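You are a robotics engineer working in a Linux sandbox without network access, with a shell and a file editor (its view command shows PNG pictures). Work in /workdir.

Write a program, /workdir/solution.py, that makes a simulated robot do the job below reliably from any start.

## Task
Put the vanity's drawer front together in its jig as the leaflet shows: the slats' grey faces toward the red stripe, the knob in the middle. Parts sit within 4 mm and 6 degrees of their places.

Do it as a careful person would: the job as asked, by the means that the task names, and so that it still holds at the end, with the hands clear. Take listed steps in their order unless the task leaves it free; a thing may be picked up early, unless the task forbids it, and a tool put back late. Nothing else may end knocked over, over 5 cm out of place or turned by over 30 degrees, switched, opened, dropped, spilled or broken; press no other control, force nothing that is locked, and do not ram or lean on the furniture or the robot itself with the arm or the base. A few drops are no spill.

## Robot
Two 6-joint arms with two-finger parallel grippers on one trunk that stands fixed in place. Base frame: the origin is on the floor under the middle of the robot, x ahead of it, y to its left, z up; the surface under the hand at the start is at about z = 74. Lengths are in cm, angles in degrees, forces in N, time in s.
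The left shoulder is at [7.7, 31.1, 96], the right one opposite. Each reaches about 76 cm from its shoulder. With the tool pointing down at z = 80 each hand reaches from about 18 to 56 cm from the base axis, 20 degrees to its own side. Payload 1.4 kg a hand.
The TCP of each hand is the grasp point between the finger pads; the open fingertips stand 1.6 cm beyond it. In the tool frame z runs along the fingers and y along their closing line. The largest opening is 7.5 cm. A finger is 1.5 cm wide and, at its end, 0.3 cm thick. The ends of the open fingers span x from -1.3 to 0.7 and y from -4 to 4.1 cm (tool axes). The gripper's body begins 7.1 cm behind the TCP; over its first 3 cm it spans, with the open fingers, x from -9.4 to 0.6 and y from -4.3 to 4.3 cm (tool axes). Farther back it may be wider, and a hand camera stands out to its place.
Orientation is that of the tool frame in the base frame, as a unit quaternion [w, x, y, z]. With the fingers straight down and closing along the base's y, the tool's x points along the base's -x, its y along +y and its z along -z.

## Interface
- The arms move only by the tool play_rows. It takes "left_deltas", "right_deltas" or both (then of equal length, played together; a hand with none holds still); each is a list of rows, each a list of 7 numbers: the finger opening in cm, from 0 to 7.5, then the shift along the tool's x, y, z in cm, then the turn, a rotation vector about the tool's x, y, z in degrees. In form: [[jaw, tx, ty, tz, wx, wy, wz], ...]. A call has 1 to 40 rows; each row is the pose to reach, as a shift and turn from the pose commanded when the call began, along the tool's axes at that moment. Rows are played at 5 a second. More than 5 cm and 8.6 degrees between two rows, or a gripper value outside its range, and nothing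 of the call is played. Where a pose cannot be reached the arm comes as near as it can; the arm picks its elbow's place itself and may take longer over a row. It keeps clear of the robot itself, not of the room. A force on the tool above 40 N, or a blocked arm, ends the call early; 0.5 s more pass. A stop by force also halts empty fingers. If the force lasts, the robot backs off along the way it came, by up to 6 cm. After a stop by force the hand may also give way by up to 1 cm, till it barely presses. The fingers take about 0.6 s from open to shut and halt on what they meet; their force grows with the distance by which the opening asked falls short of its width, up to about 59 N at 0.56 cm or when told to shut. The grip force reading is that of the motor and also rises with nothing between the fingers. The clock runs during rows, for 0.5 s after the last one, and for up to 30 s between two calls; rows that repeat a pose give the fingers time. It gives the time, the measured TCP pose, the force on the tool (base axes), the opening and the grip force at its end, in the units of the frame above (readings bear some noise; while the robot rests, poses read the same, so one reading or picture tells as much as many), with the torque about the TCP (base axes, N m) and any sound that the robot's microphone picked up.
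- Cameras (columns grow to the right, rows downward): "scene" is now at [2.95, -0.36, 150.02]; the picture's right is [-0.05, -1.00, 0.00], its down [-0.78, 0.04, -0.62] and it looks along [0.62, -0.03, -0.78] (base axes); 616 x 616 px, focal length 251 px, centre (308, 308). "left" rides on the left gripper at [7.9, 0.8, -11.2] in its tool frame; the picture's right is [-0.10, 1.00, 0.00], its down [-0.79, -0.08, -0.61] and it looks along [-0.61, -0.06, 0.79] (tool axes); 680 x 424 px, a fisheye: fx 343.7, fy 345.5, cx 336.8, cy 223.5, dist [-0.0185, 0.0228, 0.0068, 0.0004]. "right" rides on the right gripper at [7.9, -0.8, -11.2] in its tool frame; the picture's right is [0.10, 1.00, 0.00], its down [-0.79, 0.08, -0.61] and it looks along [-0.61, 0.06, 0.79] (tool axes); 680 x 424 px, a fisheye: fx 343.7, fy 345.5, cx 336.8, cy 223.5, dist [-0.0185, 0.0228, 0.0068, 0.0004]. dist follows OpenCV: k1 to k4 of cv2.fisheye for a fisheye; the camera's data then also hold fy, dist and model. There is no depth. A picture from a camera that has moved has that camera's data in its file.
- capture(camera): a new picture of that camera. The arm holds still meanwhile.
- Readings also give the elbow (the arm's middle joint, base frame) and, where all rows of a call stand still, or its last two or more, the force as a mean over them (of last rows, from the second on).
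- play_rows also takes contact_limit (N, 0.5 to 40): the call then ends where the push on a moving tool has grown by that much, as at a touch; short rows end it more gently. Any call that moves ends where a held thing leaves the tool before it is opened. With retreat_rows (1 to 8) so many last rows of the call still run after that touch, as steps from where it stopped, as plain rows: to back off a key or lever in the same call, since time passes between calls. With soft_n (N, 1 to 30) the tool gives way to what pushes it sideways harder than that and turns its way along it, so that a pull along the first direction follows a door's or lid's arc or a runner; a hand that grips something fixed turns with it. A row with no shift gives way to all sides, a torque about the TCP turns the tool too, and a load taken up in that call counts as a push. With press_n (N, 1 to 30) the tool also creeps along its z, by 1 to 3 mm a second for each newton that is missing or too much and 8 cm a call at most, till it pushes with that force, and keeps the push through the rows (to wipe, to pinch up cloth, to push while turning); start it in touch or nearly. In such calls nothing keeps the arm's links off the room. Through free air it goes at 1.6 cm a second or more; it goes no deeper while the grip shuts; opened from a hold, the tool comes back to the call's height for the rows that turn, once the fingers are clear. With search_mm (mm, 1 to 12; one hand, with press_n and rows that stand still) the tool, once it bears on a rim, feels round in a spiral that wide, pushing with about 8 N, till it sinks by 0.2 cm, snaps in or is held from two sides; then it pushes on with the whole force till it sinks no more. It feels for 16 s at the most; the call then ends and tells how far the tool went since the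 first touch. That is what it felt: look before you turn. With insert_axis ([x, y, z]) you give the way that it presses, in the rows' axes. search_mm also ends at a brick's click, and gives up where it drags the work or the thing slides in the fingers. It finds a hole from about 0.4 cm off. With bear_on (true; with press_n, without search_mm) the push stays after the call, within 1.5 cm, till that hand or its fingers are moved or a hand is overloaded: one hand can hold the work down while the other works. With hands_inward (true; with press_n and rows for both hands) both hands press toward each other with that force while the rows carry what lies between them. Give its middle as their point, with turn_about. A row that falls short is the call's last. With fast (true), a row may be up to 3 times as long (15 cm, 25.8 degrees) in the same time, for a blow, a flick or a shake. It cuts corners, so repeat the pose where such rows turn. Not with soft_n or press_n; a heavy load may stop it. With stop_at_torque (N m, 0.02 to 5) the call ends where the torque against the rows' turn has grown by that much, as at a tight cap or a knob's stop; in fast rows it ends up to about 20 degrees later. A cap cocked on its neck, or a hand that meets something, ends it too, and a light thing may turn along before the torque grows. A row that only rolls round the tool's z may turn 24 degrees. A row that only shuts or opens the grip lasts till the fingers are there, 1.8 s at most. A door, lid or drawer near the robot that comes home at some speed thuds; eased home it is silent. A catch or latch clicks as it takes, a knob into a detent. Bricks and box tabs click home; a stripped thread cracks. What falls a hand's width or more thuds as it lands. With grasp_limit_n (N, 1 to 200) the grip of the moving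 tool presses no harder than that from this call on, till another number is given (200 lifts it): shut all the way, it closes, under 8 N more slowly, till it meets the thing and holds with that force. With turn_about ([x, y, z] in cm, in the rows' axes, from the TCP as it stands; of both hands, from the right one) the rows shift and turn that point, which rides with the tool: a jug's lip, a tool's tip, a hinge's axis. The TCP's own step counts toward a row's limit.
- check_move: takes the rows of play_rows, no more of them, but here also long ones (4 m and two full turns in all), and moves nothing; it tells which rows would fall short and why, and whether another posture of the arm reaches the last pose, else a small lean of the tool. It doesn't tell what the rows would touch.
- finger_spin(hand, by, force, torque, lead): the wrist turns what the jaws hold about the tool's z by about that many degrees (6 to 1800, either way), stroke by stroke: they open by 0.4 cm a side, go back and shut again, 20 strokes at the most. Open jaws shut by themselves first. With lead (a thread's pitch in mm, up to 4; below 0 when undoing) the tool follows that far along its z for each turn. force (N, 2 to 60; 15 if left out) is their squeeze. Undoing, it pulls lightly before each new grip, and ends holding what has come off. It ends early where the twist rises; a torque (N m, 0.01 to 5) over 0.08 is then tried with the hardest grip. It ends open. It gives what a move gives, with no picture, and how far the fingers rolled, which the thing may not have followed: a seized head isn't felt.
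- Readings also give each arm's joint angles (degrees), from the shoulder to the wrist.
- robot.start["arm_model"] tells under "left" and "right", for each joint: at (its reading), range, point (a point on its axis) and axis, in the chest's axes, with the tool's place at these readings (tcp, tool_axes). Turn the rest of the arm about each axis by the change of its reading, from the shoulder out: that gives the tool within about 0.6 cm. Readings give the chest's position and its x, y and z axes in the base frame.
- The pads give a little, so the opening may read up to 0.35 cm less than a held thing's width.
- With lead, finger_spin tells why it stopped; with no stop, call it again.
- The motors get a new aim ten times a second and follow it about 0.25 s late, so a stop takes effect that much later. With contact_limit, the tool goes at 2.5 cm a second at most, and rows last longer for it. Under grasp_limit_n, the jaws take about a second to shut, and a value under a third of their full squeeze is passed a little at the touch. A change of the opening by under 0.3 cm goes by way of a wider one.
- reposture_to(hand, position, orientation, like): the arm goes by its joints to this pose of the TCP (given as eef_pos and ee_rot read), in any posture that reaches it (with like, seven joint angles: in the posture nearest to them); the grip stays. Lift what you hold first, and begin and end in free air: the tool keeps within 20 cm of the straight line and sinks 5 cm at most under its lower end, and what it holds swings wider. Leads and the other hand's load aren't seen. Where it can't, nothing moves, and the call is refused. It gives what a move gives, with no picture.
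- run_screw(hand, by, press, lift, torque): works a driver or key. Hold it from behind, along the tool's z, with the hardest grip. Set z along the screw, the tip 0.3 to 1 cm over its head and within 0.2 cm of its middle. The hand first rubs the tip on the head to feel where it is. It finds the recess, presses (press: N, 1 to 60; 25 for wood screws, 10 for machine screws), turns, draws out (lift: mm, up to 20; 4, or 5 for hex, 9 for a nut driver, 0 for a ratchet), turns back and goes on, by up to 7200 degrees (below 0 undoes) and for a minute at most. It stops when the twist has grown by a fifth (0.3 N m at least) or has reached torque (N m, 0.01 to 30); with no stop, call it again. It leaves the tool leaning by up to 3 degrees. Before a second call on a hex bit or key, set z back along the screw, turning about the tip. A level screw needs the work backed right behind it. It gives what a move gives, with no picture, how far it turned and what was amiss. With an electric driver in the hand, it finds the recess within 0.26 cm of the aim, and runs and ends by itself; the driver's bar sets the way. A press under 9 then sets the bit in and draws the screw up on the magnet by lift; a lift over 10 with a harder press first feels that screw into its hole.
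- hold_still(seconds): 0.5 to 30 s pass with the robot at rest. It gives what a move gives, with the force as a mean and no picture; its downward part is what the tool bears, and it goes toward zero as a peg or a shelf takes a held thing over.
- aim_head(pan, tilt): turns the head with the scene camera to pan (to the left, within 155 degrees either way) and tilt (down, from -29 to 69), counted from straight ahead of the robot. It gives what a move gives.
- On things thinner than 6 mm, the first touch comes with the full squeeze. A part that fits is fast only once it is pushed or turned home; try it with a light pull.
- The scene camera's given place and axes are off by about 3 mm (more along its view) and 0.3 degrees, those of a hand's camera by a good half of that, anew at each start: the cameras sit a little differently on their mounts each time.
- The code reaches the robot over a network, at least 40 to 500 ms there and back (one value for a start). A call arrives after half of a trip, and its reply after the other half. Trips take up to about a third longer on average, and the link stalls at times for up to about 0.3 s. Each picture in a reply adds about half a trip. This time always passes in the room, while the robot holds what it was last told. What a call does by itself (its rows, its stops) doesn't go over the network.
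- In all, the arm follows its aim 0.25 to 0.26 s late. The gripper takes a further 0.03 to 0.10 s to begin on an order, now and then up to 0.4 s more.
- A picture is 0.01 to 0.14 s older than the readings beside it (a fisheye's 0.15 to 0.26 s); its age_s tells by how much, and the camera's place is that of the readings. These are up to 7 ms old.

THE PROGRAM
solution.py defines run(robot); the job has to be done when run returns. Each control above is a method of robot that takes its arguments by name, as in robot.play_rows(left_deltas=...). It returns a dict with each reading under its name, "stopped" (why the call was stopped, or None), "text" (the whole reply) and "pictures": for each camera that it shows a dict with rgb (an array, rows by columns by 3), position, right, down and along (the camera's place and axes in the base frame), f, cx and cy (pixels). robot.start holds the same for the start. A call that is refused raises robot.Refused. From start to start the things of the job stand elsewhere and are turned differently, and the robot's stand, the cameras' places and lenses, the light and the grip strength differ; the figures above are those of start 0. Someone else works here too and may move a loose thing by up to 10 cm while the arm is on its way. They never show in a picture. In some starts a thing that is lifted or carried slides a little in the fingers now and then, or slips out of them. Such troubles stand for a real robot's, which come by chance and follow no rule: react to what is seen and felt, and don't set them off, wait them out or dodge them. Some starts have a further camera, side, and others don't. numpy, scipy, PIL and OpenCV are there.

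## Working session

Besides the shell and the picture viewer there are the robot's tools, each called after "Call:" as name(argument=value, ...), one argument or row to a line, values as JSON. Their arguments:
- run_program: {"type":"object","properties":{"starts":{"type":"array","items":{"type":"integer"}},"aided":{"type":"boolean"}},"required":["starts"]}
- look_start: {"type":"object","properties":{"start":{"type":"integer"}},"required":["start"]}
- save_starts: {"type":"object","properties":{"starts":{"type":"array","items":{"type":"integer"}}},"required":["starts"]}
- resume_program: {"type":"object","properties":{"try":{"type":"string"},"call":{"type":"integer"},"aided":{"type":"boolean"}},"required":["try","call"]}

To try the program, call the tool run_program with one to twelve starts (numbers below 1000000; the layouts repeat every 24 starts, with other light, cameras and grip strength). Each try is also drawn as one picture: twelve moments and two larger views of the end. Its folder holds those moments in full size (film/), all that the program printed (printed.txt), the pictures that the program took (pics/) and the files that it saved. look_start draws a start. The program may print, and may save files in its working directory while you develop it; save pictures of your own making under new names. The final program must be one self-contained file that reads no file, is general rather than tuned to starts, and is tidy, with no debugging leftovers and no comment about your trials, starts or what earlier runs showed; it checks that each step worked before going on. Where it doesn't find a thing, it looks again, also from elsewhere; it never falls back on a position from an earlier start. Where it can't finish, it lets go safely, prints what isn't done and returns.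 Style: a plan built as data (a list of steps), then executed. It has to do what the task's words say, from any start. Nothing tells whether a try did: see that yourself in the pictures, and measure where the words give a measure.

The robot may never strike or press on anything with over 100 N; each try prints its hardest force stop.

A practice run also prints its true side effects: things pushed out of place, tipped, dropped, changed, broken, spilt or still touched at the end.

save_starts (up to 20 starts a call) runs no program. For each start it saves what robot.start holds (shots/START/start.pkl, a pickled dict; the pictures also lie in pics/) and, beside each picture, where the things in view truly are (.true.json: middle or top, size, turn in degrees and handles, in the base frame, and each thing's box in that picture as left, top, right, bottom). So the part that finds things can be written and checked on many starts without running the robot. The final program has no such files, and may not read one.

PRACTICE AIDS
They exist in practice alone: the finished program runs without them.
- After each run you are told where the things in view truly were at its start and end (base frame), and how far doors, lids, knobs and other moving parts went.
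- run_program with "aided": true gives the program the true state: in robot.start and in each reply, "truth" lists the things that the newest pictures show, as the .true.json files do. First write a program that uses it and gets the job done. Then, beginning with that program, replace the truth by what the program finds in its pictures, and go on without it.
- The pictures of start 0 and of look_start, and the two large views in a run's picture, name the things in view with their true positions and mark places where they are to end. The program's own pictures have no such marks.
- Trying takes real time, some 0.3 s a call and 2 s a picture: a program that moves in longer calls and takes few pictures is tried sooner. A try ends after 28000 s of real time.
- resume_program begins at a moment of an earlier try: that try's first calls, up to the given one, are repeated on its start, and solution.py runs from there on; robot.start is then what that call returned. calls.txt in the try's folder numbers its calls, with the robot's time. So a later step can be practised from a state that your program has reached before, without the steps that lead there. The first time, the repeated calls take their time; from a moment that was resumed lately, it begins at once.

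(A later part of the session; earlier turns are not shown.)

View /workdir/v/a.png

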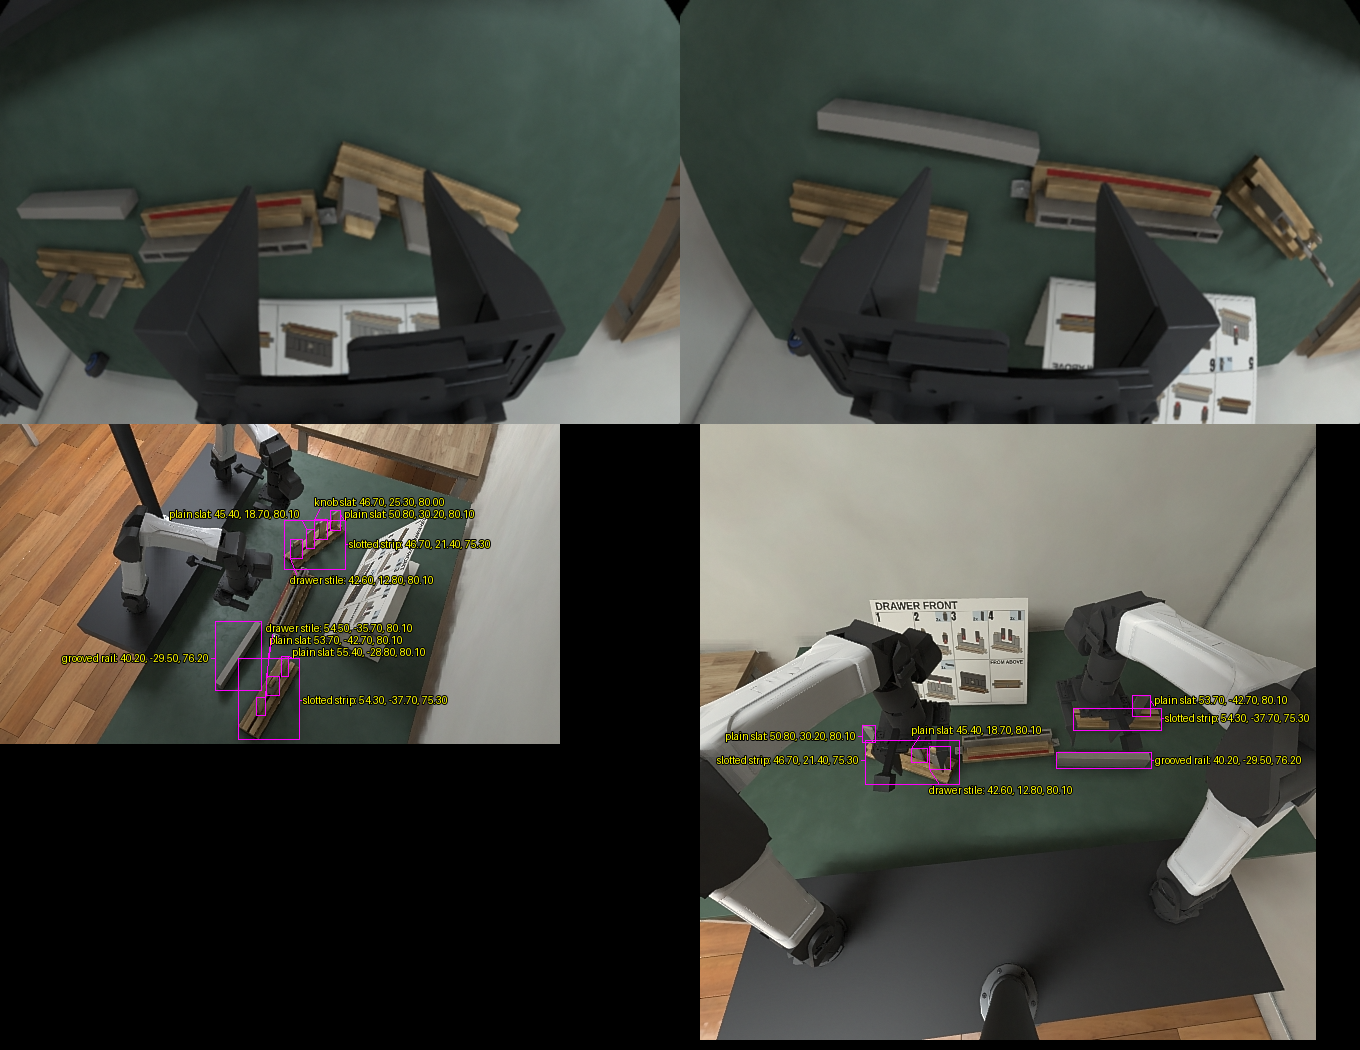

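View /workdir/v/b.png

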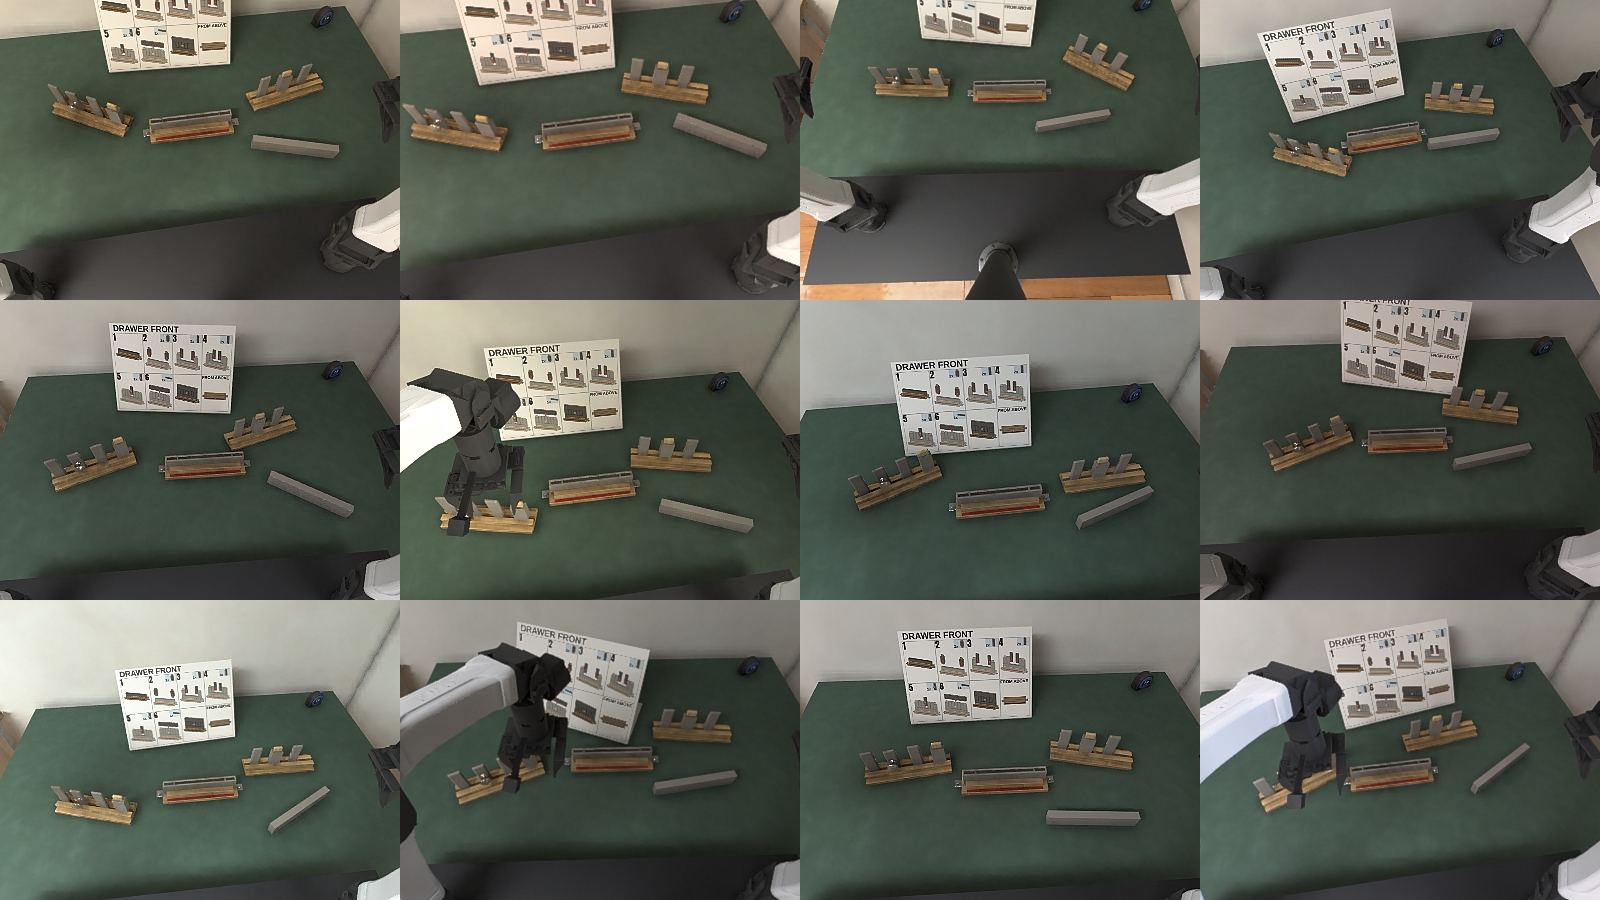

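```bash
cd /workdir; mkdir -p dev; cat > dev/kin.py <<'EOF'
import numpy as np
from scipy.spatial.transform import Rotation as Rot
def rotv(v): return Rot.from_rotvec(np.asarray(v,float),degrees=True).as_matrix()
def logr(R): return Rot.from_matrix(R).as_rotvec(degrees=True)
def T(R=np.eye(3),p=(0,0,0)):
    M=np.eye(4);M[:3,:3]=R;M[:3,3]=p;return M
def tool(p,heading=0,pitch=0,roll=0):
    return T(rotv([0,0,heading])@rotv([roll,0,0])@rotv([0,-pitch,0])@np.diag([-1.,1,-1]),p)
class Kin:
    def __init__(s,m,chest):
        k=[0,1,3,4,5,6]
        s.at=np.array(m['at'])[k]; s.rng=np.array(m['range'])[k]
        s.pt=np.array(m['point'])[k]+chest; s.ax=np.array(m['axis'])[k]; s.ax/=np.linalg.norm(s.ax,axis=1)[:,None]
        s.home=T(Rot.from_matrix(np.array(m['tool_axes']).T).as_matrix(),np.array(m['tcp'])+chest)
    def fk(s,q):
        M=np.eye(4);P=[];A=[]
        for i in range(6):
            P.append(M[:3,:3]@s.pt[i]+M[:3,3]);A.append(M[:3,:3]@s.ax[i])
            R=rotv(s.ax[i]*(q[i]-s.at[i]))
            M=M@T(R,s.pt[i]-R@s.pt[i])
        return M@s.home,np.array(P),np.array(A)
    def ik(s,G,q=None):
        q=np.array(s.at if q is None else q,float)
        for it in range(80):
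            M,P,A=s.fk(q)
            e=np.r_[G[:3,3]-M[:3,3],np.radians(logr(G[:3,:3]@M[:3,:3].T))*20]
            if np.linalg.norm(e)<.01:break
            J=np.c_[np.cross(A,M[:3,3]-P),A*20].T
            dq=np.degrees(J.T@np.linalg.solve(J@J.T+1.0*np.eye(6),e))
            dq*=min(1,20/np.abs(dq).max())
            q=np.clip(q+dq,s.rng[:,0],s.rng[:,1])
        return q,np.linalg.norm(e)
EOF
cat > /tmp/a.py <<'EOF'
import sys;sys.path.insert(0,'dev')
from kin import *
import pickle,json
np.set_printoptions(precision=1,suppress=True)
d=pickle.load(open('shots/0/start.pkl','rb'))
K={h:Kin(d['arm_model'][h],np.array(d['chest position'])) for h in('left','right')}
for i in range(24):
    Tt={}
    for c in ['scene','left','right']:
      for t in json.load(open(f'shots/{i}/pics/000_{c}.true.json'))['things']: Tt[(t['name'],tuple(t['centre']))]=t
    out=[]
    for t in sorted(Tt.values(),key=lambda t:-t['centre'][1]):
        if t['name'] not in ('plain slat','drawer stile','knob slat'): continue
        h='left' if t['centre'][1]>0 else 'right'
        hd=t['yaw']+90
        p=np.array(t['centre']);p[2]=84
        if t['name'][0]=='k': p[:2]+=1.4*np.array([np.cos(np.radians(hd)),np.sin(np.radians(hd))])
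        s=t['name'][0]+':'
        for H in (hd,hd+(-90 if h=='left' else 90),hd-(-90 if h=='left' else 90)):
            ok='--'
            for pitch in (0,10,20,-10,30,40,-20,50):
                good=True
                for dz in (0,4):
                    q,e=K[h].ik(tool(p+[0,0,dz],H,pitch))
                    good&=e<.05 and q[2]>15
                if good: ok='%2d'%pitch;break
            s+=ok+'/'
        out.append(s)
    print(i,' '.join(out))
EOF
python3 /tmp/a.py
```

```text
0 p: 0/ 0/ 0/ k: 0/ 0/ 0/ p: 0/ 0/ 0/ d: 0/ 0/ 0/ p:20/20/ 0/ d:10/10/ 0/ p:10/ 0/ 0/
1 p: 0/ 0/ 0/ k: 0/ 0/ 0/ p: 0/ 0/ 0/ d: 0/ 0/ 0/ p:10/ 0/ 0/ d:10/ 0/ 0/ p:10/ 0/ 0/
2 p: 0/ 0/ 0/ k: 0/ 0/ 0/ p: 0/ 0/ 0/ d: 0/ 0/ 0/ p:30/--/--/ d:30/--/--/ p:30/--/--/
3 p:10/ 0/ 0/ k:10/ 0/ 0/ p:10/ 0/ 0/ d:10/ 0/ 0/ p:20/--/--/ d:20/--/--/ p:20/--/--/
4 p: 0/ 0/ 0/ k: 0/ 0/ 0/ p: 0/ 0/ 0/ d: 0/ 0/ 0/ p:10/ 0/ 0/ d:10/-20/10/ p:30/--/30/
5 p: 0/ 0/ 0/ k: 0/ 0/ 0/ p: 0/ 0/ 0/ d: 0/ 0/ 0/ p:10/ 0/20/ d:20/-10/30/ p:30/-20/40/
6 p:10/ 0/10/ k:10/ 0/ 0/ p: 0/ 0/ 0/ d: 0/ 0/ 0/ p:20/30/-10/ d:10/10/ 0/ p:10/ 0/ 0/
7 p: 0/ 0/ 0/ k: 0/ 0/ 0/ p: 0/ 0/ 0/ d: 0/ 0/ 0/ p: 0/ 0/ 0/ d: 0/ 0/ 0/ p:10/ 0/ 0/
8 p:20/30/-10/ k:20/40/-20/ p:30/50/--/ d:40/--/--/ p: 0/ 0/ 0/ d:10/ 0/ 0/ p:10/ 0/ 0/
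9 p: 0/ 0/ 0/ k: 0/ 0/ 0/ p: 0/ 0/--/ d:10/10/--/ p:20/20/ 0/ d:10/10/ 0/ p:10/ 0/ 0/
10 p:10/ 0/ 0/ k:10/ 0/ 0/ p:10/ 0/ 0/ d:10/ 0/ 0/ p:40/40/--/ d:20/30/-10/ p:10/10/ 0/
11 p: 0/ 0/ 0/ k:10/10/--/ p:30/30/--/ d:40/40/--/ p:10/ 0/ 0/ d:10/ 0/10/ p:20/-10/20/
12 p:30/-10/30/ k:20/ 0/20/ p:10/ 0/10/ d:10/ 0/ 0/ p:10/ 0/ 0/ d:20/ 0/20/ p:20/-10/30/
13 p:20/ 0/20/ k:10/ 0/ 0/ p: 0/ 0/ 0/ d: 0/ 0/ 0/ p:30/50/--/ d:20/40/-20/ p:20/30/-10/
14 p: 0/ 0/ 0/ k: 0/ 0/ 0/ p: 0/ 0/ 0/ d: 0/ 0/ 0/ p:30/40/-20/ d:20/30/-10/ p:10/10/ 0/
15 p: 0/ 0/ 0/ k: 0/ 0/ 0/ p: 0/ 0/ 0/ d: 0/ 0/ 0/ p:20/40/-20/ d:20/30/-10/ p:20/20/ 0/
16 p: 0/ 0/ 0/ k: 0/ 0/ 0/ p: 0/ 0/ 0/ d:10/ 0/ 0/ p:20/--/--/ d:20/--/--/ p:30/--/--/
17 p: 0/ 0/ 0/ k: 0/ 0/ 0/ p: 0/ 0/ 0/ d: 0/ 0/ 0/ p:20/20/ 0/ d:10/ 0/ 0/ p:10/ 0/ 0/
18 p:10/ 0/ 0/ k:10/10/ 0/ p:20/30/-10/ d:30/40/--/ p: 0/ 0/ 0/ d:10/ 0/ 0/ p:10/ 0/ 0/
19 p: 0/ 0/ 0/ k: 0/ 0/ 0/ p: 0/ 0/-10/ d: 0/ 0/--/ p:30/50/--/ d:20/40/-20/ p:20/--/--/
20 p: 0/ 0/ 0/ k: 0/ 0/ 0/ p: 0/ 0/ 0/ d: 0/ 0/ 0/ p:10/ 0/ 0/ d:10/ 0/ 0/ p:10/ 0/10/
21 p: 0/ 0/ 0/ k: 0/ 0/ 0/ p: 0/ 0/ 0/ d: 0/ 0/-20/ p:20/--/--/ d:20/--/--/ p:20/--/--/
22 p:10/ 0/ 0/ k:10/ 0/ 0/ p:10/ 0/ 0/ d:20/20/ 0/ p:20/20/-10/ d:10/10/ 0/ p:10/ 0/ 0/
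23 p: 0/ 0/ 0/ k: 0/ 0/ 0/ p: 0/ 0/--/ d:10/10/--/ p:30/--/--/ d:30/--/--/ p:30/--/--/
```

```bash
cd /workdir; cat > dev/ex_base.py <<'EOF'
import pickle, time
class Arm:
    def __init__(s,robot,hand):
        s.r=robot;s.h=hand;s.last=robot.start;s.cmd=s.read();s.jaw=7.5
    def read(s,rep=None):
        rep=rep or s.last
        q=rep[s.h+'_ee_rot']
        return T(Rot.from_quat([q[1],q[2],q[3],q[0]]).as_matrix(),rep[s.h+'_eef_pos'])
    def go(s,G,jaw=None,v=3.0,w=6.0,hold=1,**kw):
        if jaw is not None:s.jaw=jaw
        D=np.linalg.inv(s.cmd)@G
        t=D[:3,3];r=logr(D[:3,:3])
        n=int(max(1,np.ceil(np.linalg.norm(t)/v),np.ceil(np.linalg.norm(r)/w)))
        assert n+hold<=40
        rows=[[s.jaw,*map(float,t*k/n),*map(float,r*k/n)] for k in range(1,n+1)]
        rows+=[rows[-1]]*hold
        t0=time.time()
        s.last=s.r.play_rows(**{s.h+'_deltas':rows},**kw)
        s.cmd=G
        M=s.read()
        print(s.h,'go',np.round(G[:3,3],2),'err',np.round(M[:3,3]-G[:3,3],2),np.round(logr(M[:3,:3]@G[:3,:3].T),2),'F',s.last[s.h+'_wrist_force'],'w',s.last[s.h+'_width'],s.last['stopped'],list(s.last['pictures']),'t',s.last['t'],round(time.time()-t0,1))
        return s.last
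LOG=[]
def snap(robot,cam,tag=''):
    r=robot.capture(camera=cam)
    LOG.append((tag,cam,r))
    return r
def dump(): pickle.dump(LOG,open('log.pkl','wb'))
EOF
cat dev/kin.py dev/ex_base.py > solution.py; cat >> solution.py <<'EOF'
def run(robot):
    L=Arm(robot,'left');R=Arm(robot,'right')
    r=L.go(tool([30,20,96]));print(r['text']);print({k:v for k,v in r.items() if k not in('text','pictures')})
    r=snap(robot,'left');print(r['text'])
    snap(robot,'scene')
    for p,h,pi in [((42,0,90),0,0),((44,0,84),0,0),((44,6,83),0,0),((40,0,84),0,30),((38,0,80),0,55),((45,6,90),-90,10),((45,4,84),-90,20),((46,0,92),0,0),((52,3,94),0,40),((54,2,90),0,55)]:
        L.go(tool(p,h,pi));snap(robot,'left')
    L.go(tool([40,10,96],0,20))
    for p,h,pi in [((44,24,92),-17,0),((40,24,90),-17,35),((38,20,84),-17,50),((38,30,84),-17,50),((40,30,92),-17,30),((49,34,92),-107,10),((44,22,92),-107,10)]:
        L.go(tool(p,h,pi));snap(robot,'left')
    L.go(tool([30,35,98]))
    R.go(tool([30,-25,96]))
    for p,h,pi in [((34,-25,86),0,0),((34,-25,84),90,10),((34,-36,84),90,30),((45,-24,92),-13,30),((50,-24,92),-13,10),((45,-10,90),90,10),((45,-10,84),90,25)]:
        R.go(tool(p,h,pi));snap(robot,'right')
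    R.go(tool([30,-25,96]))
    dump()
EOF
```

```text
(no output)
```

Call:
run_program(
  starts=[0],
  aided=true,
)

```text
start 0: the program ran to its end; ended at 73 s after 55 calls; force stops 0; side effects: none; picture: runs/004_start0/film.png
truly, at the start (base frame, cm): drawer stile middle [44.3, 17.0, 80.1], turned -107.0 degrees; plain slat middle [46.2, 23.2, 80.1], turned -107.0 degrees; plain slat middle [49.9, 35.3, 80.1], turned -107.0 degrees; knob slat middle [46.6, 29.9, 80.0], turned -107.0 degrees; plain slat middle [56.4, -17.4, 80.1], turned -103.0 degrees; plain slat middle [53.3, -31.1, 80.1], turned -103.0 degrees; drawer stile middle [54.9, -24.2, 80.1], turned -103.0 degrees; grooved rail middle [34.4, -25.2, 76.2], turned -91.0 degrees; slotted strip middle [47.1, 26.0, 75.3], turned -107.0 degrees; slotted strip middle [54.4, -26.2, 75.3], turned -103.0 degrees
truly, at the end (base frame, cm): drawer stile middle [44.0, 17.0, 80.1], turned -107.0 degrees; plain slat middle [47.1, 26.8, 79.7], turned -109.0 degrees; plain slat middle [50.2, 35.3, 80.1], turned -107.0 degrees; knob slat middle [47.2, 32.2, 80.0], turned -107.0 degrees; plain slat middle [56.4, -17.4, 80.1], turned -103.0 degrees; plain slat middle [53.3, -31.1, 80.1], turned -103.0 degrees; drawer stile middle [54.9, -24.2, 80.1], turned -103.0 degrees; grooved rail middle [34.4, -25.2, 76.2], turned -91.0 degrees; slotted strip middle [47.1, 26.1, 75.3], turned -107.0 degrees; slotted strip middle [54.4, -26.2, 75.3], turned -103.0 degrees
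eft go [45.  4. 84.] err [-0.19  0.3   0.11] [-0.03 -0.46  0.16] F [0.3, -0.4, 0.0] w 7.5 None [] t 18.6 1.2
left go [46.  0. 92.] err [ 0.42  0.91 -2.34] [ -5.9   -7.52 -24.75] F [-3.3, 1.8, -1.7] w 7.5 None [] t 21.7 2.6
left go [52.  3. 94.] err [-0.22 -1.35 -1.94] [ -4.66  -4.38 -24.7 ] F [1.9, -1.2, 1.9] w 7.5 None [] t 24.0 2.0
left go [54.  2. 90.] err [-0.52 -2.18 -1.41] [ -4.71  -4.78 -24.73] F [-2.6, 0.6, 1.1] w 7.5 None [] t 25.6 1.4
left go [40. 10. 96.] err [ 3.63  3.36 -3.66] [ -4.46  -4.41 -24.6 ] F [-2.0, 0.7, -0.5] w 7.5 None [] t 27.7 1.9
left go [44. 24. 92.] err [ 9.6  -0.06 -3.85] [ -4.95  -4.98 -24.63] F [-3.4, 0.7, -0.8] w 7.5 None [] t 29.7 2.0
left go [40. 24. 90.] err [10.12  1.52 -4.56] [ -4.37  -4.19 -24.89] F [1.6, -0.5, 0.5] w 7.5 None [] t 31.8 2.0
left go [38. 20. 84.] err [11.84  1.31  0.54] [ -6.13 -14.2  -26.28] F [0.0, -1.2, 10.4] w 7.5 None [] t 33.3 2.0
left go [38. 30. 84.] err [15.77  1.62 -0.7 ] [ -3.48 -13.12 -25.39] F [0.5, -0.3, 5.4] w 7.48 None [] t 35.1 5.4
left go [40. 30. 92.] err [12.53  1.26 -4.43] [ -4.71  -5.28 -24.5 ] F [-3.8, -0.3, -0.2] w 7.49 None [] t 36.8 5.9
left go [49. 34. 92.] err [11.31 -2.93 -4.21] [-11.96  -8.5    2.19] F [-0.8, -0.5, -0.6] w 7.49 None [] t 40.0 4.9
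left go [44. 22. 92.] err [10.78 -2.97 -2.21] [-12.16  -5.51   2.03] F [4.6, -0.8, 1.2] w 7.49 None [] t 41.9 1.7
left go [30. 35. 98.] err [ 9.75 -2.82 -6.57] [-12.29  -5.51   1.95] F [2.6, 0.5, 0.1] w 7.49 None [] t 46.5 4.1
right go [ 30. -25.  96.] err [-0.36 -0.04 -0.11] [0.   0.34 0.11] F [-0.4, -0.2, -0.8] w 7.5 None [] t 48.8 1.9
right go [ 34. -25.  86.] err [0.12 0.12 0.2 ] [ 0.11 -0.23  0.11] F [0.2, -0.4, 0.4] w 7.5 None [] t 50.4 1.7
right go [ 34. -25.  84.] err [ 0.   -0.02 -0.1 ] [-0.35  0.26 -0.14] F [0.7, 0.5, 0.2] w 7.5 None [] t 54.6 2.6
right go [ 34. -36.  84.] err [-0.12 -0.11 -0.03] [-0.34  0.02 -0.08] F [-0.8, 0.7, -0.5] w 7.5 None [] t 56.3 1.6
right go [ 45. -24.  92.] err [ 0.   -0.02  0.04] [-0.1  -0.55  0.27] F [-0.8, -0.5, -0.5] w 7.5 None [] t 60.8 2.9
right go [ 50. -24.  92.] err [ 0.04  0.01 -0.01] [-0.31 -0.59 -0.05] F [-1.2, -0.3, -0.9] w 7.5 None [] t 62.5 1.5
right go [ 45. -10.  90.] err [ 0.17 -0.09  0.15] [-0.02 -0.4  -0.12] F [1.4, -0.7, 1.3] w 7.5 None [] t 67.1 3.4
right go [ 45. -10.  84.] err [-0.32  0.01 -0.31] [-0.84  0.49  0.03] F [0.1, 0.6, 0.4] w 7.5 None [] t 68.6 1.0
right go [ 30. -25.  96.] err [-0.01  0.14 -0.21] [0.   0.46 0.46] F [0.0, -0.3, -1.7] w 7.5 None [] t 72.7 3.1
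```

```bash
cd /workdir/runs/004_start0; ls . pics; head -80 printed.txt; head -30 calls.txt
```

```text
.:
calls.txt
film
film.png
log.pkl
pics
printed.txt
solution.py

pics:
000_left.json
000_left.png
000_right.json
000_right.png
000_scene.json
000_scene.png
002_left.json
002_left.png
003_scene.json
003_scene.png
005_left.json
005_left.png
007_left.json
007_left.png
010_left.json
010_left.png
012_left.json
012_left.png
014_left.json
014_left.png
017_left.json
017_left.png
019_left.json
019_left.png
021_left.json
021_left.png
024_left.json
024_left.png
026_left.json
026_left.png
030_left.json
030_left.png
032_left.json
032_left.png
034_left.json
034_left.png
037_left.json
037_left.png
039_left.json
039_left.png
041_left.json
041_left.png
044_left.json
044_left.png
049_right.json
049_right.png
052_right.json
052_right.png
054_right.json
054_right.png
057_right.json
057_right.png
059_right.json
059_right.png
062_right.json
062_right.png
064_right.json
064_right.png
left go [30. 20. 96.] err [-0.28  0.01 -0.02] [-0.11  0.23 -0.23] F [0.5, 1.0, 1.8] w 7.5 None [] t 2.8 2.5
t: 2.8
left_eef_pos: [29.72, 20.01, 95.98]
left_ee_rot: [-0.002, 0.002, 1.0, -0.001]
left_wrist_force: [0.5, 1.0, 1.8]
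left_torque: [0.03, 0.04, -0.02]
left_width: 7.5
left_finger_force: 0.0
left_joint angles: [19.5, 6.1, 0.0, 102.8, 71.3, 89.9, 19.3]
left_elbow: [10.73, 28.36, 122.43]
right_eef_pos: [26.75, -46.04, 97.9]
right_ee_rot: [0.002, 0.001, 1.0, -0.006]
right_wrist_force: [0.8, 0.4, -0.7]
right_torque: [0.01, -0.01, 0.02]
right_width: 7.5
right_finger_force: 0.1
right_joint angles: [-32.3, 5.2, 0.0, 99.3, 74.9, 90.5, -32.2]
right_elbow: [9.5, -32.27, 122.28]
left joints allow a turn about the tool's z of: [140.0, -100.0]
chest position: [0.0, -0.02, 96.0]
chest axes: [[1.0, 0.0, 0.0], [0.0, 1.0, 0.0], [0.0, 0.0, 1.0]]
head pan, tilt: [-2.8, 51.5]
{'stopped': None, 't': 2.8, 'left_eef_pos': [29.72, 20.01, 95.98], 'left_ee_rot': [-0.002, 0.002, 1.0, -0.001], 'left_wrist_force': [0.5, 1.0, 1.8], 'left_torque': [0.03, 0.04, -0.02], 'left_width': 7.5, 'left_finger_force': 0.0, 'left_joint angles': [19.5, 6.1, 0.0, 102.8, 71.3, 89.9, 19.3], 'left_elbow': [10.73, 28.36, 122.43], 'right_eef_pos': [26.75, -46.04, 97.9], 'right_ee_rot': [0.002, 0.001, 1.0, -0.006], 'right_wrist_force': [0.8, 0.4, -0.7], 'right_torque': [0.01, -0.01, 0.02], 'right_width': 7.5, 'right_finger_force': 0.1, 'right_joint angles': [-32.3, 5.2, 0.0, 99.3, 74.9, 90.5, -32.2], 'right_elbow': [9.5, -32.27, 122.28], "left joints allow a turn about the tool's z of": [140.0, -100.0], 'chest position': [0.0, -0.02, 96.0], 'chest axes': [[1.0, 0.0, 0.0], [0.0, 1.0, 0.0], [0.0, 0.0, 1.0]], 'head pan, tilt': [-2.8, 51.5], 'truth': [{'name': 'drawer stile', 'centre': [44.3, 17.0, 80.1], 'size': [3.8, 2.0, 9.8], 'yaw': -107.0, 'tilt': 0, 'foot_top_z': [75.2, 85.0]}, {'name': 'plain slat', 'centre': [46.2, 23.2, 80.1], 'size': [3.2, 0.8, 9.8], 'yaw': -107.0, 'tilt': 0, 'foot_top_z': [75.2, 85.0]}, {'name': 'plain slat', 'centre':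 [49.9, 35.3, 80.1], 'size': [3.2, 0.8, 9.8], 'yaw': -107.0, 'tilt': 0, 'foot_top_z': [75.2, 85.0]}, {'name': 'knob slat', 'centre': [46.6, 29.9, 80.0], 'size': [3.2, 3.6, 9.8], 'yaw': -107.0, 'tilt': 2, 'foot_top_z': [75.1, 85.0]}, {'name': 'plain slat', 'centre': [56.4, -17.4, 80.1], 'size': [3.2, 0.8, 9.8], 'yaw': -103.0, 'tilt': 0, 'foot_top_z': [75.2, 85.0]}, {'name': 'plain slat', 'centre': [53.3, -31.1, 80.1], 'size': [3.2, 0.8, 9.8], 'yaw': -103.0, 'tilt': 0, 'foot_top_z': [75.2, 85.0]}, {'name': 'drawer stile', 'centre': [54.9, -24.2, 80.1], 'size': [3.8, 2.0, 9.8], 'yaw': -103.0, 'tilt': 0, 'foot_top_z': [75.2, 85.0]}, {'name': 'grooved rail', 'centre': [34.4, -25.2, 76.2], 'size': [23.8, 2.0, 4.5], 'yaw': -91.0, 'tilt': 0, 'foot_top_z': [74.0, 78.5]}, {'name': 'slotted strip', 'centre': [47.1, 26.0, 75.3], 'size': [25.0, 7.0, 2.6], 'yaw': -107.0, 'tilt': 0, 'foot_top_z': [74.0, 76.6]}, {'name': 'slotted strip', 'centre': [54.4, -26.2, 75.3], 'size': [25.0, 7.0, 2.6], 'yaw': -103.0, 'tilt': 0, 'foot_top_z': [74.0, 76.6]}]}
taken
left go [42.  0. 90.] err [ 0.15 -0.12 -0.21] [-1.26 -1.15 -0.23] F [5.1, -3.6, 0.0] w 7.5 None [] t 5.8 2.6
left go [44.  0. 84.] err [-0.58  0.1   0.15] [-0.34  0.23  0.  ] F [-1.2, 1.2, 0.0] w 7.5 None [] t 7.3 1.3
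left go [44.  6. 83.] err [-0.51  0.24 -0.29] [0.   0.46 0.  ] F [1.8, -1.6, 0.2] w 7.5 None [] t 8.8 1.5
left go [40.  0. 84.] err [-0.37  0.4  -0.48] [ 0.17  0.45 -0.19] F [0.1, -0.6, -0.5] w 7.5 None [] t 10.8 1.8
left go [38.  0. 80.] err [-0.13  0.17  0.03] [-0.52 -0.18  0.25] F [0.4, -0.5, 1.0] w 7.5 None [] t 12.7 1.4
left go [45.  6. 90.] err [-0.36  0.39  0.19] [-0.23 -0.47  0.2 ] F [-2.7, 2.1, -0.2] w 7.5 None [] t 17.1 3.8
left go [45.  4. 84.] err [-0.19  0.3   0.11] [-0.03 -0.46  0.16] F [0.3, -0.4, 0.0] w 7.5 None [] t 18.6 1.2
left go [46.  0. 92.] err [ 0.42  0.91 -2.34] [ -5.9   -7.52 -24.75] F [-3.3, 1.8, -1.7] w 7.5 None [] t 21.7 2.6
left go [52.  3. 94.] err [-0.22 -1.35 -1.94] [ -4.66  -4.38 -24.7 ] F [1.9, -1.2, 1.9] w 7.5 None [] t 24.0 2.0
left go [54.  2. 90.] err [-0.52 -2.18 -1.41] [ -4.71  -4.78 -24.73] F [-2.6, 0.6, 1.1] w 7.5 None [] t 25.6 1.4
left go [40. 10. 96.] err [ 3.63  3.36 -3.66] [ -4.46  -4.41 -24.6 ] F [-2.0, 0.7, -0.5] w 7.5 None [] t 27.7 1.9
left go [44. 24. 92.] err [ 9.6  -0.06 -3.85] [ -4.95  -4.98 -24.63] F [-3.4, 0.7, -0.8] w 7.5 None [] t 29.7 2.0
left go [40. 24. 90.] err [10.12  1.52 -4.56] [ -4.37  -4.19 -24.89] F [1.6, -0.5, 0.5] w 7.5 None [] t 31.8 2.0
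left go [38. 20. 84.] err [11.84  1.31  0.54] [ -6.13 -14.2  -26.28] F [0.0, -1.2, 10.4] w 7.5 None [] t 33.3 2.0
left go [38. 30. 84.] err [15.77  1.62 -0.7 ] [ -3.48 -13.12 -25.39] F [0.5, -0.3, 5.4] w 7.48 None [] t 35.1 5.4
left go [40. 30. 92.] err [12.53  1.26 -4.43] [ -4.71  -5.28 -24.5 ] F [-3.8, -0.3, -0.2] w 7.49 None [] t 36.8 5.9
left go [49. 34. 92.] err [11.31 -2.93 -4.21] [-11.96  -8.5    2.19] F [-0.8, -0.5, -0.6] w 7.49 None [] t 40.0 4.9
left go [44. 22. 92.] err [10.78 -2.97 -2.21] [-12.16  -5.51   2.03] F [4.6, -0.8, 1.2] w 7.49 None [] t 41.9 1.7
left go [30. 35. 98.] err [ 9.75 -2.82 -6.57] [-12.29  -5.51   1.95] F [2.6, 0.5, 0.1] w 7.49 None [] t 46.5 4.1
right go [ 30. -25.  96.] err [-0.36 -0.04 -0.11] [0.   0.34 0.11] F [-0.4, -0.2, -0.8] w 7.5 None [] t 48.8 1.9
right go [ 34. -25.  86.] err [0.12 0.12 0.2 ] [ 0.11 -0.23  0.11] F [0.2, -0.4, 0.4] w 7.5 None [] t 50.4 1.7
right go [ 34. -25.  84.] err [ 0.   -0.02 -0.1 ] [-0.35  0.26 -0.14] F [0.7, 0.5, 0.2] w 7.5 None [] t 54.6 2.6
right go [ 34. -36.  84.] err [-0.12 -0.11 -0.03] [-0.34  0.02 -0.08] F [-0.8, 0.7, -0.5] w 7.5 None [] t 56.3 1.6
right go [ 45. -24.  92.] err [ 0.   -0.02  0.04] [-0.1  -0.55  0.27] F [-0.8, -0.5, -0.5] w 7.5 None [] t 60.8 2.9
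right go [ 50. -24.  92.] err [ 0.04  0.01 -0.01] [-0.31 -0.59 -0.05] F [-1.2, -0.3, -0.9] w 7.5 None [] t 62.5 1.5
right go [ 45. -10.  90.] err [ 0.17 -0.09  0.15] [-0.02 -0.4  -0.12] F [1.4, -0.7, 1.3] w 7.5 None [] t 67.1 3.4
right go [ 45. -10.  84.] err [-0.32  0.01 -0.31] [-0.84  0.49  0.03] F [0.1, 0.6, 0.4] w 7.5 None [] t 68.6 1.0
right go [ 30. -25.  96.] err [-0.01  0.14 -0.21] [0.   0.46 0.46] F [0.0, -0.3, -1.7] w 7.5 None [] t 72.7 3.1
1 2.8 s play_rows
2 3.0 s capture
3 3.1 s capture
4 5.8 s play_rows
5 5.9 s capture
6 7.3 s play_rows
7 7.4 s capture
8 8.8 s play_rows
9 8.9 s capture
10 10.8 s play_rows
11 10.8 s capture
12 12.7 s play_rows
13 12.8 s capture
14 17.1 s play_rows
15 17.1 s capture
16 18.6 s play_rows
17 18.6 s capture
18 21.7 s play_rows
19 21.8 s capture
20 24.0 s play_rows
21 24.1 s capture
22 25.6 s play_rows
23 25.6 s capture
24 27.7 s play_rows
25 29.7 s play_rows
26 29.8 s capture
27 31.8 s play_rows
28 31.9 s capture
29 33.3 s play_rows
30 33.4 s capture
```

View /workdir/runs/004_start0/film.png

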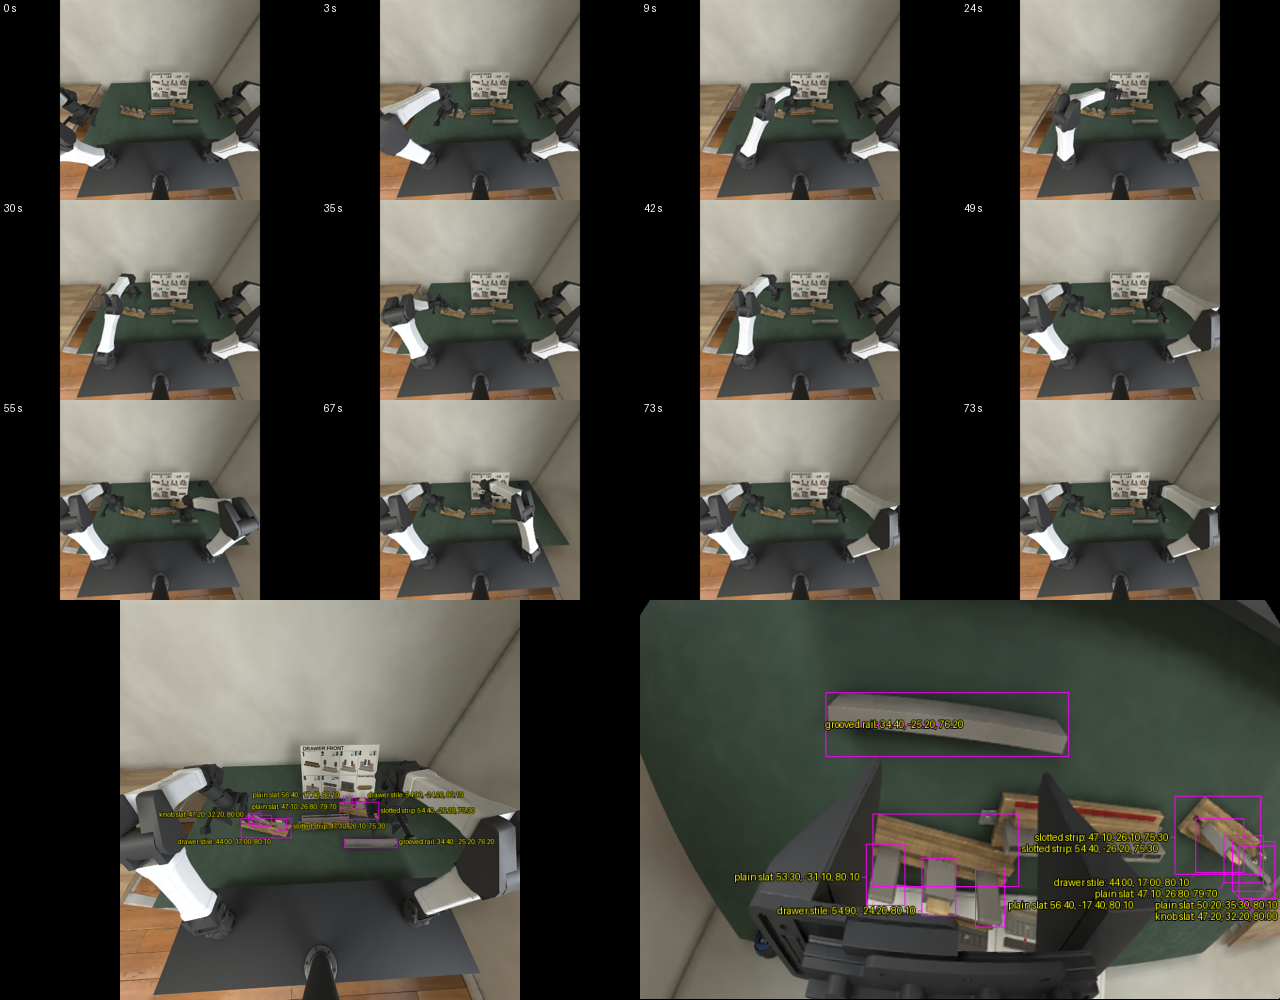

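```bash
cd /workdir; cat > dev/mont.py <<'EOF'
import sys
from PIL import Image, ImageDraw
def mont(files,out,cols=2,scale=1.0,rot=True):
    ims=[]
    for f in files:
        im=Image.open(f).convert('RGB')
        if rot and im.size==(680,424): im=im.rotate(180)
        im=im.resize((int(im.width*scale),int(im.height*scale)),Image.LANCZOS)
        ImageDraw.Draw(im).text((3,3),f.split('/')[-1],fill=(255,255,0))
        ims.append(im)
    w=max(i.width for i in ims);h=max(i.height for i in ims)
    W=Image.new('RGB',(w*cols,h*((len(ims)+cols-1)//cols)))
    for i,im in enumerate(ims): W.paste(im,((i%cols)*w,(i//cols)*h))
    W.save(out)
if __name__=='__main__':
    mont(sys.argv[4:],sys.argv[1],int(sys.argv[2]),float(sys.argv[3]))
EOF
P=runs/004_start0/pics; python3 dev/mont.py v/a.png 2 1.3 $P/005_left.png $P/007_left.png $P/010_left.png $P/012_left.png $P/014_left.png $P/017_left.png;  python3 dev/mont.py v/b.png 2 1.3 $P/019_left.png $P/024_left.png $P/026_left.png $P/030_left.png $P/032_left.png $P/039_left.png; python3 dev/mont.py v/c.png 2 1.3 $P/049_right.png $P/052_right.png $P/054_right.png $P/057_right.png $P/059_right.png $P/064_right.png
```

```text
(no output)
```

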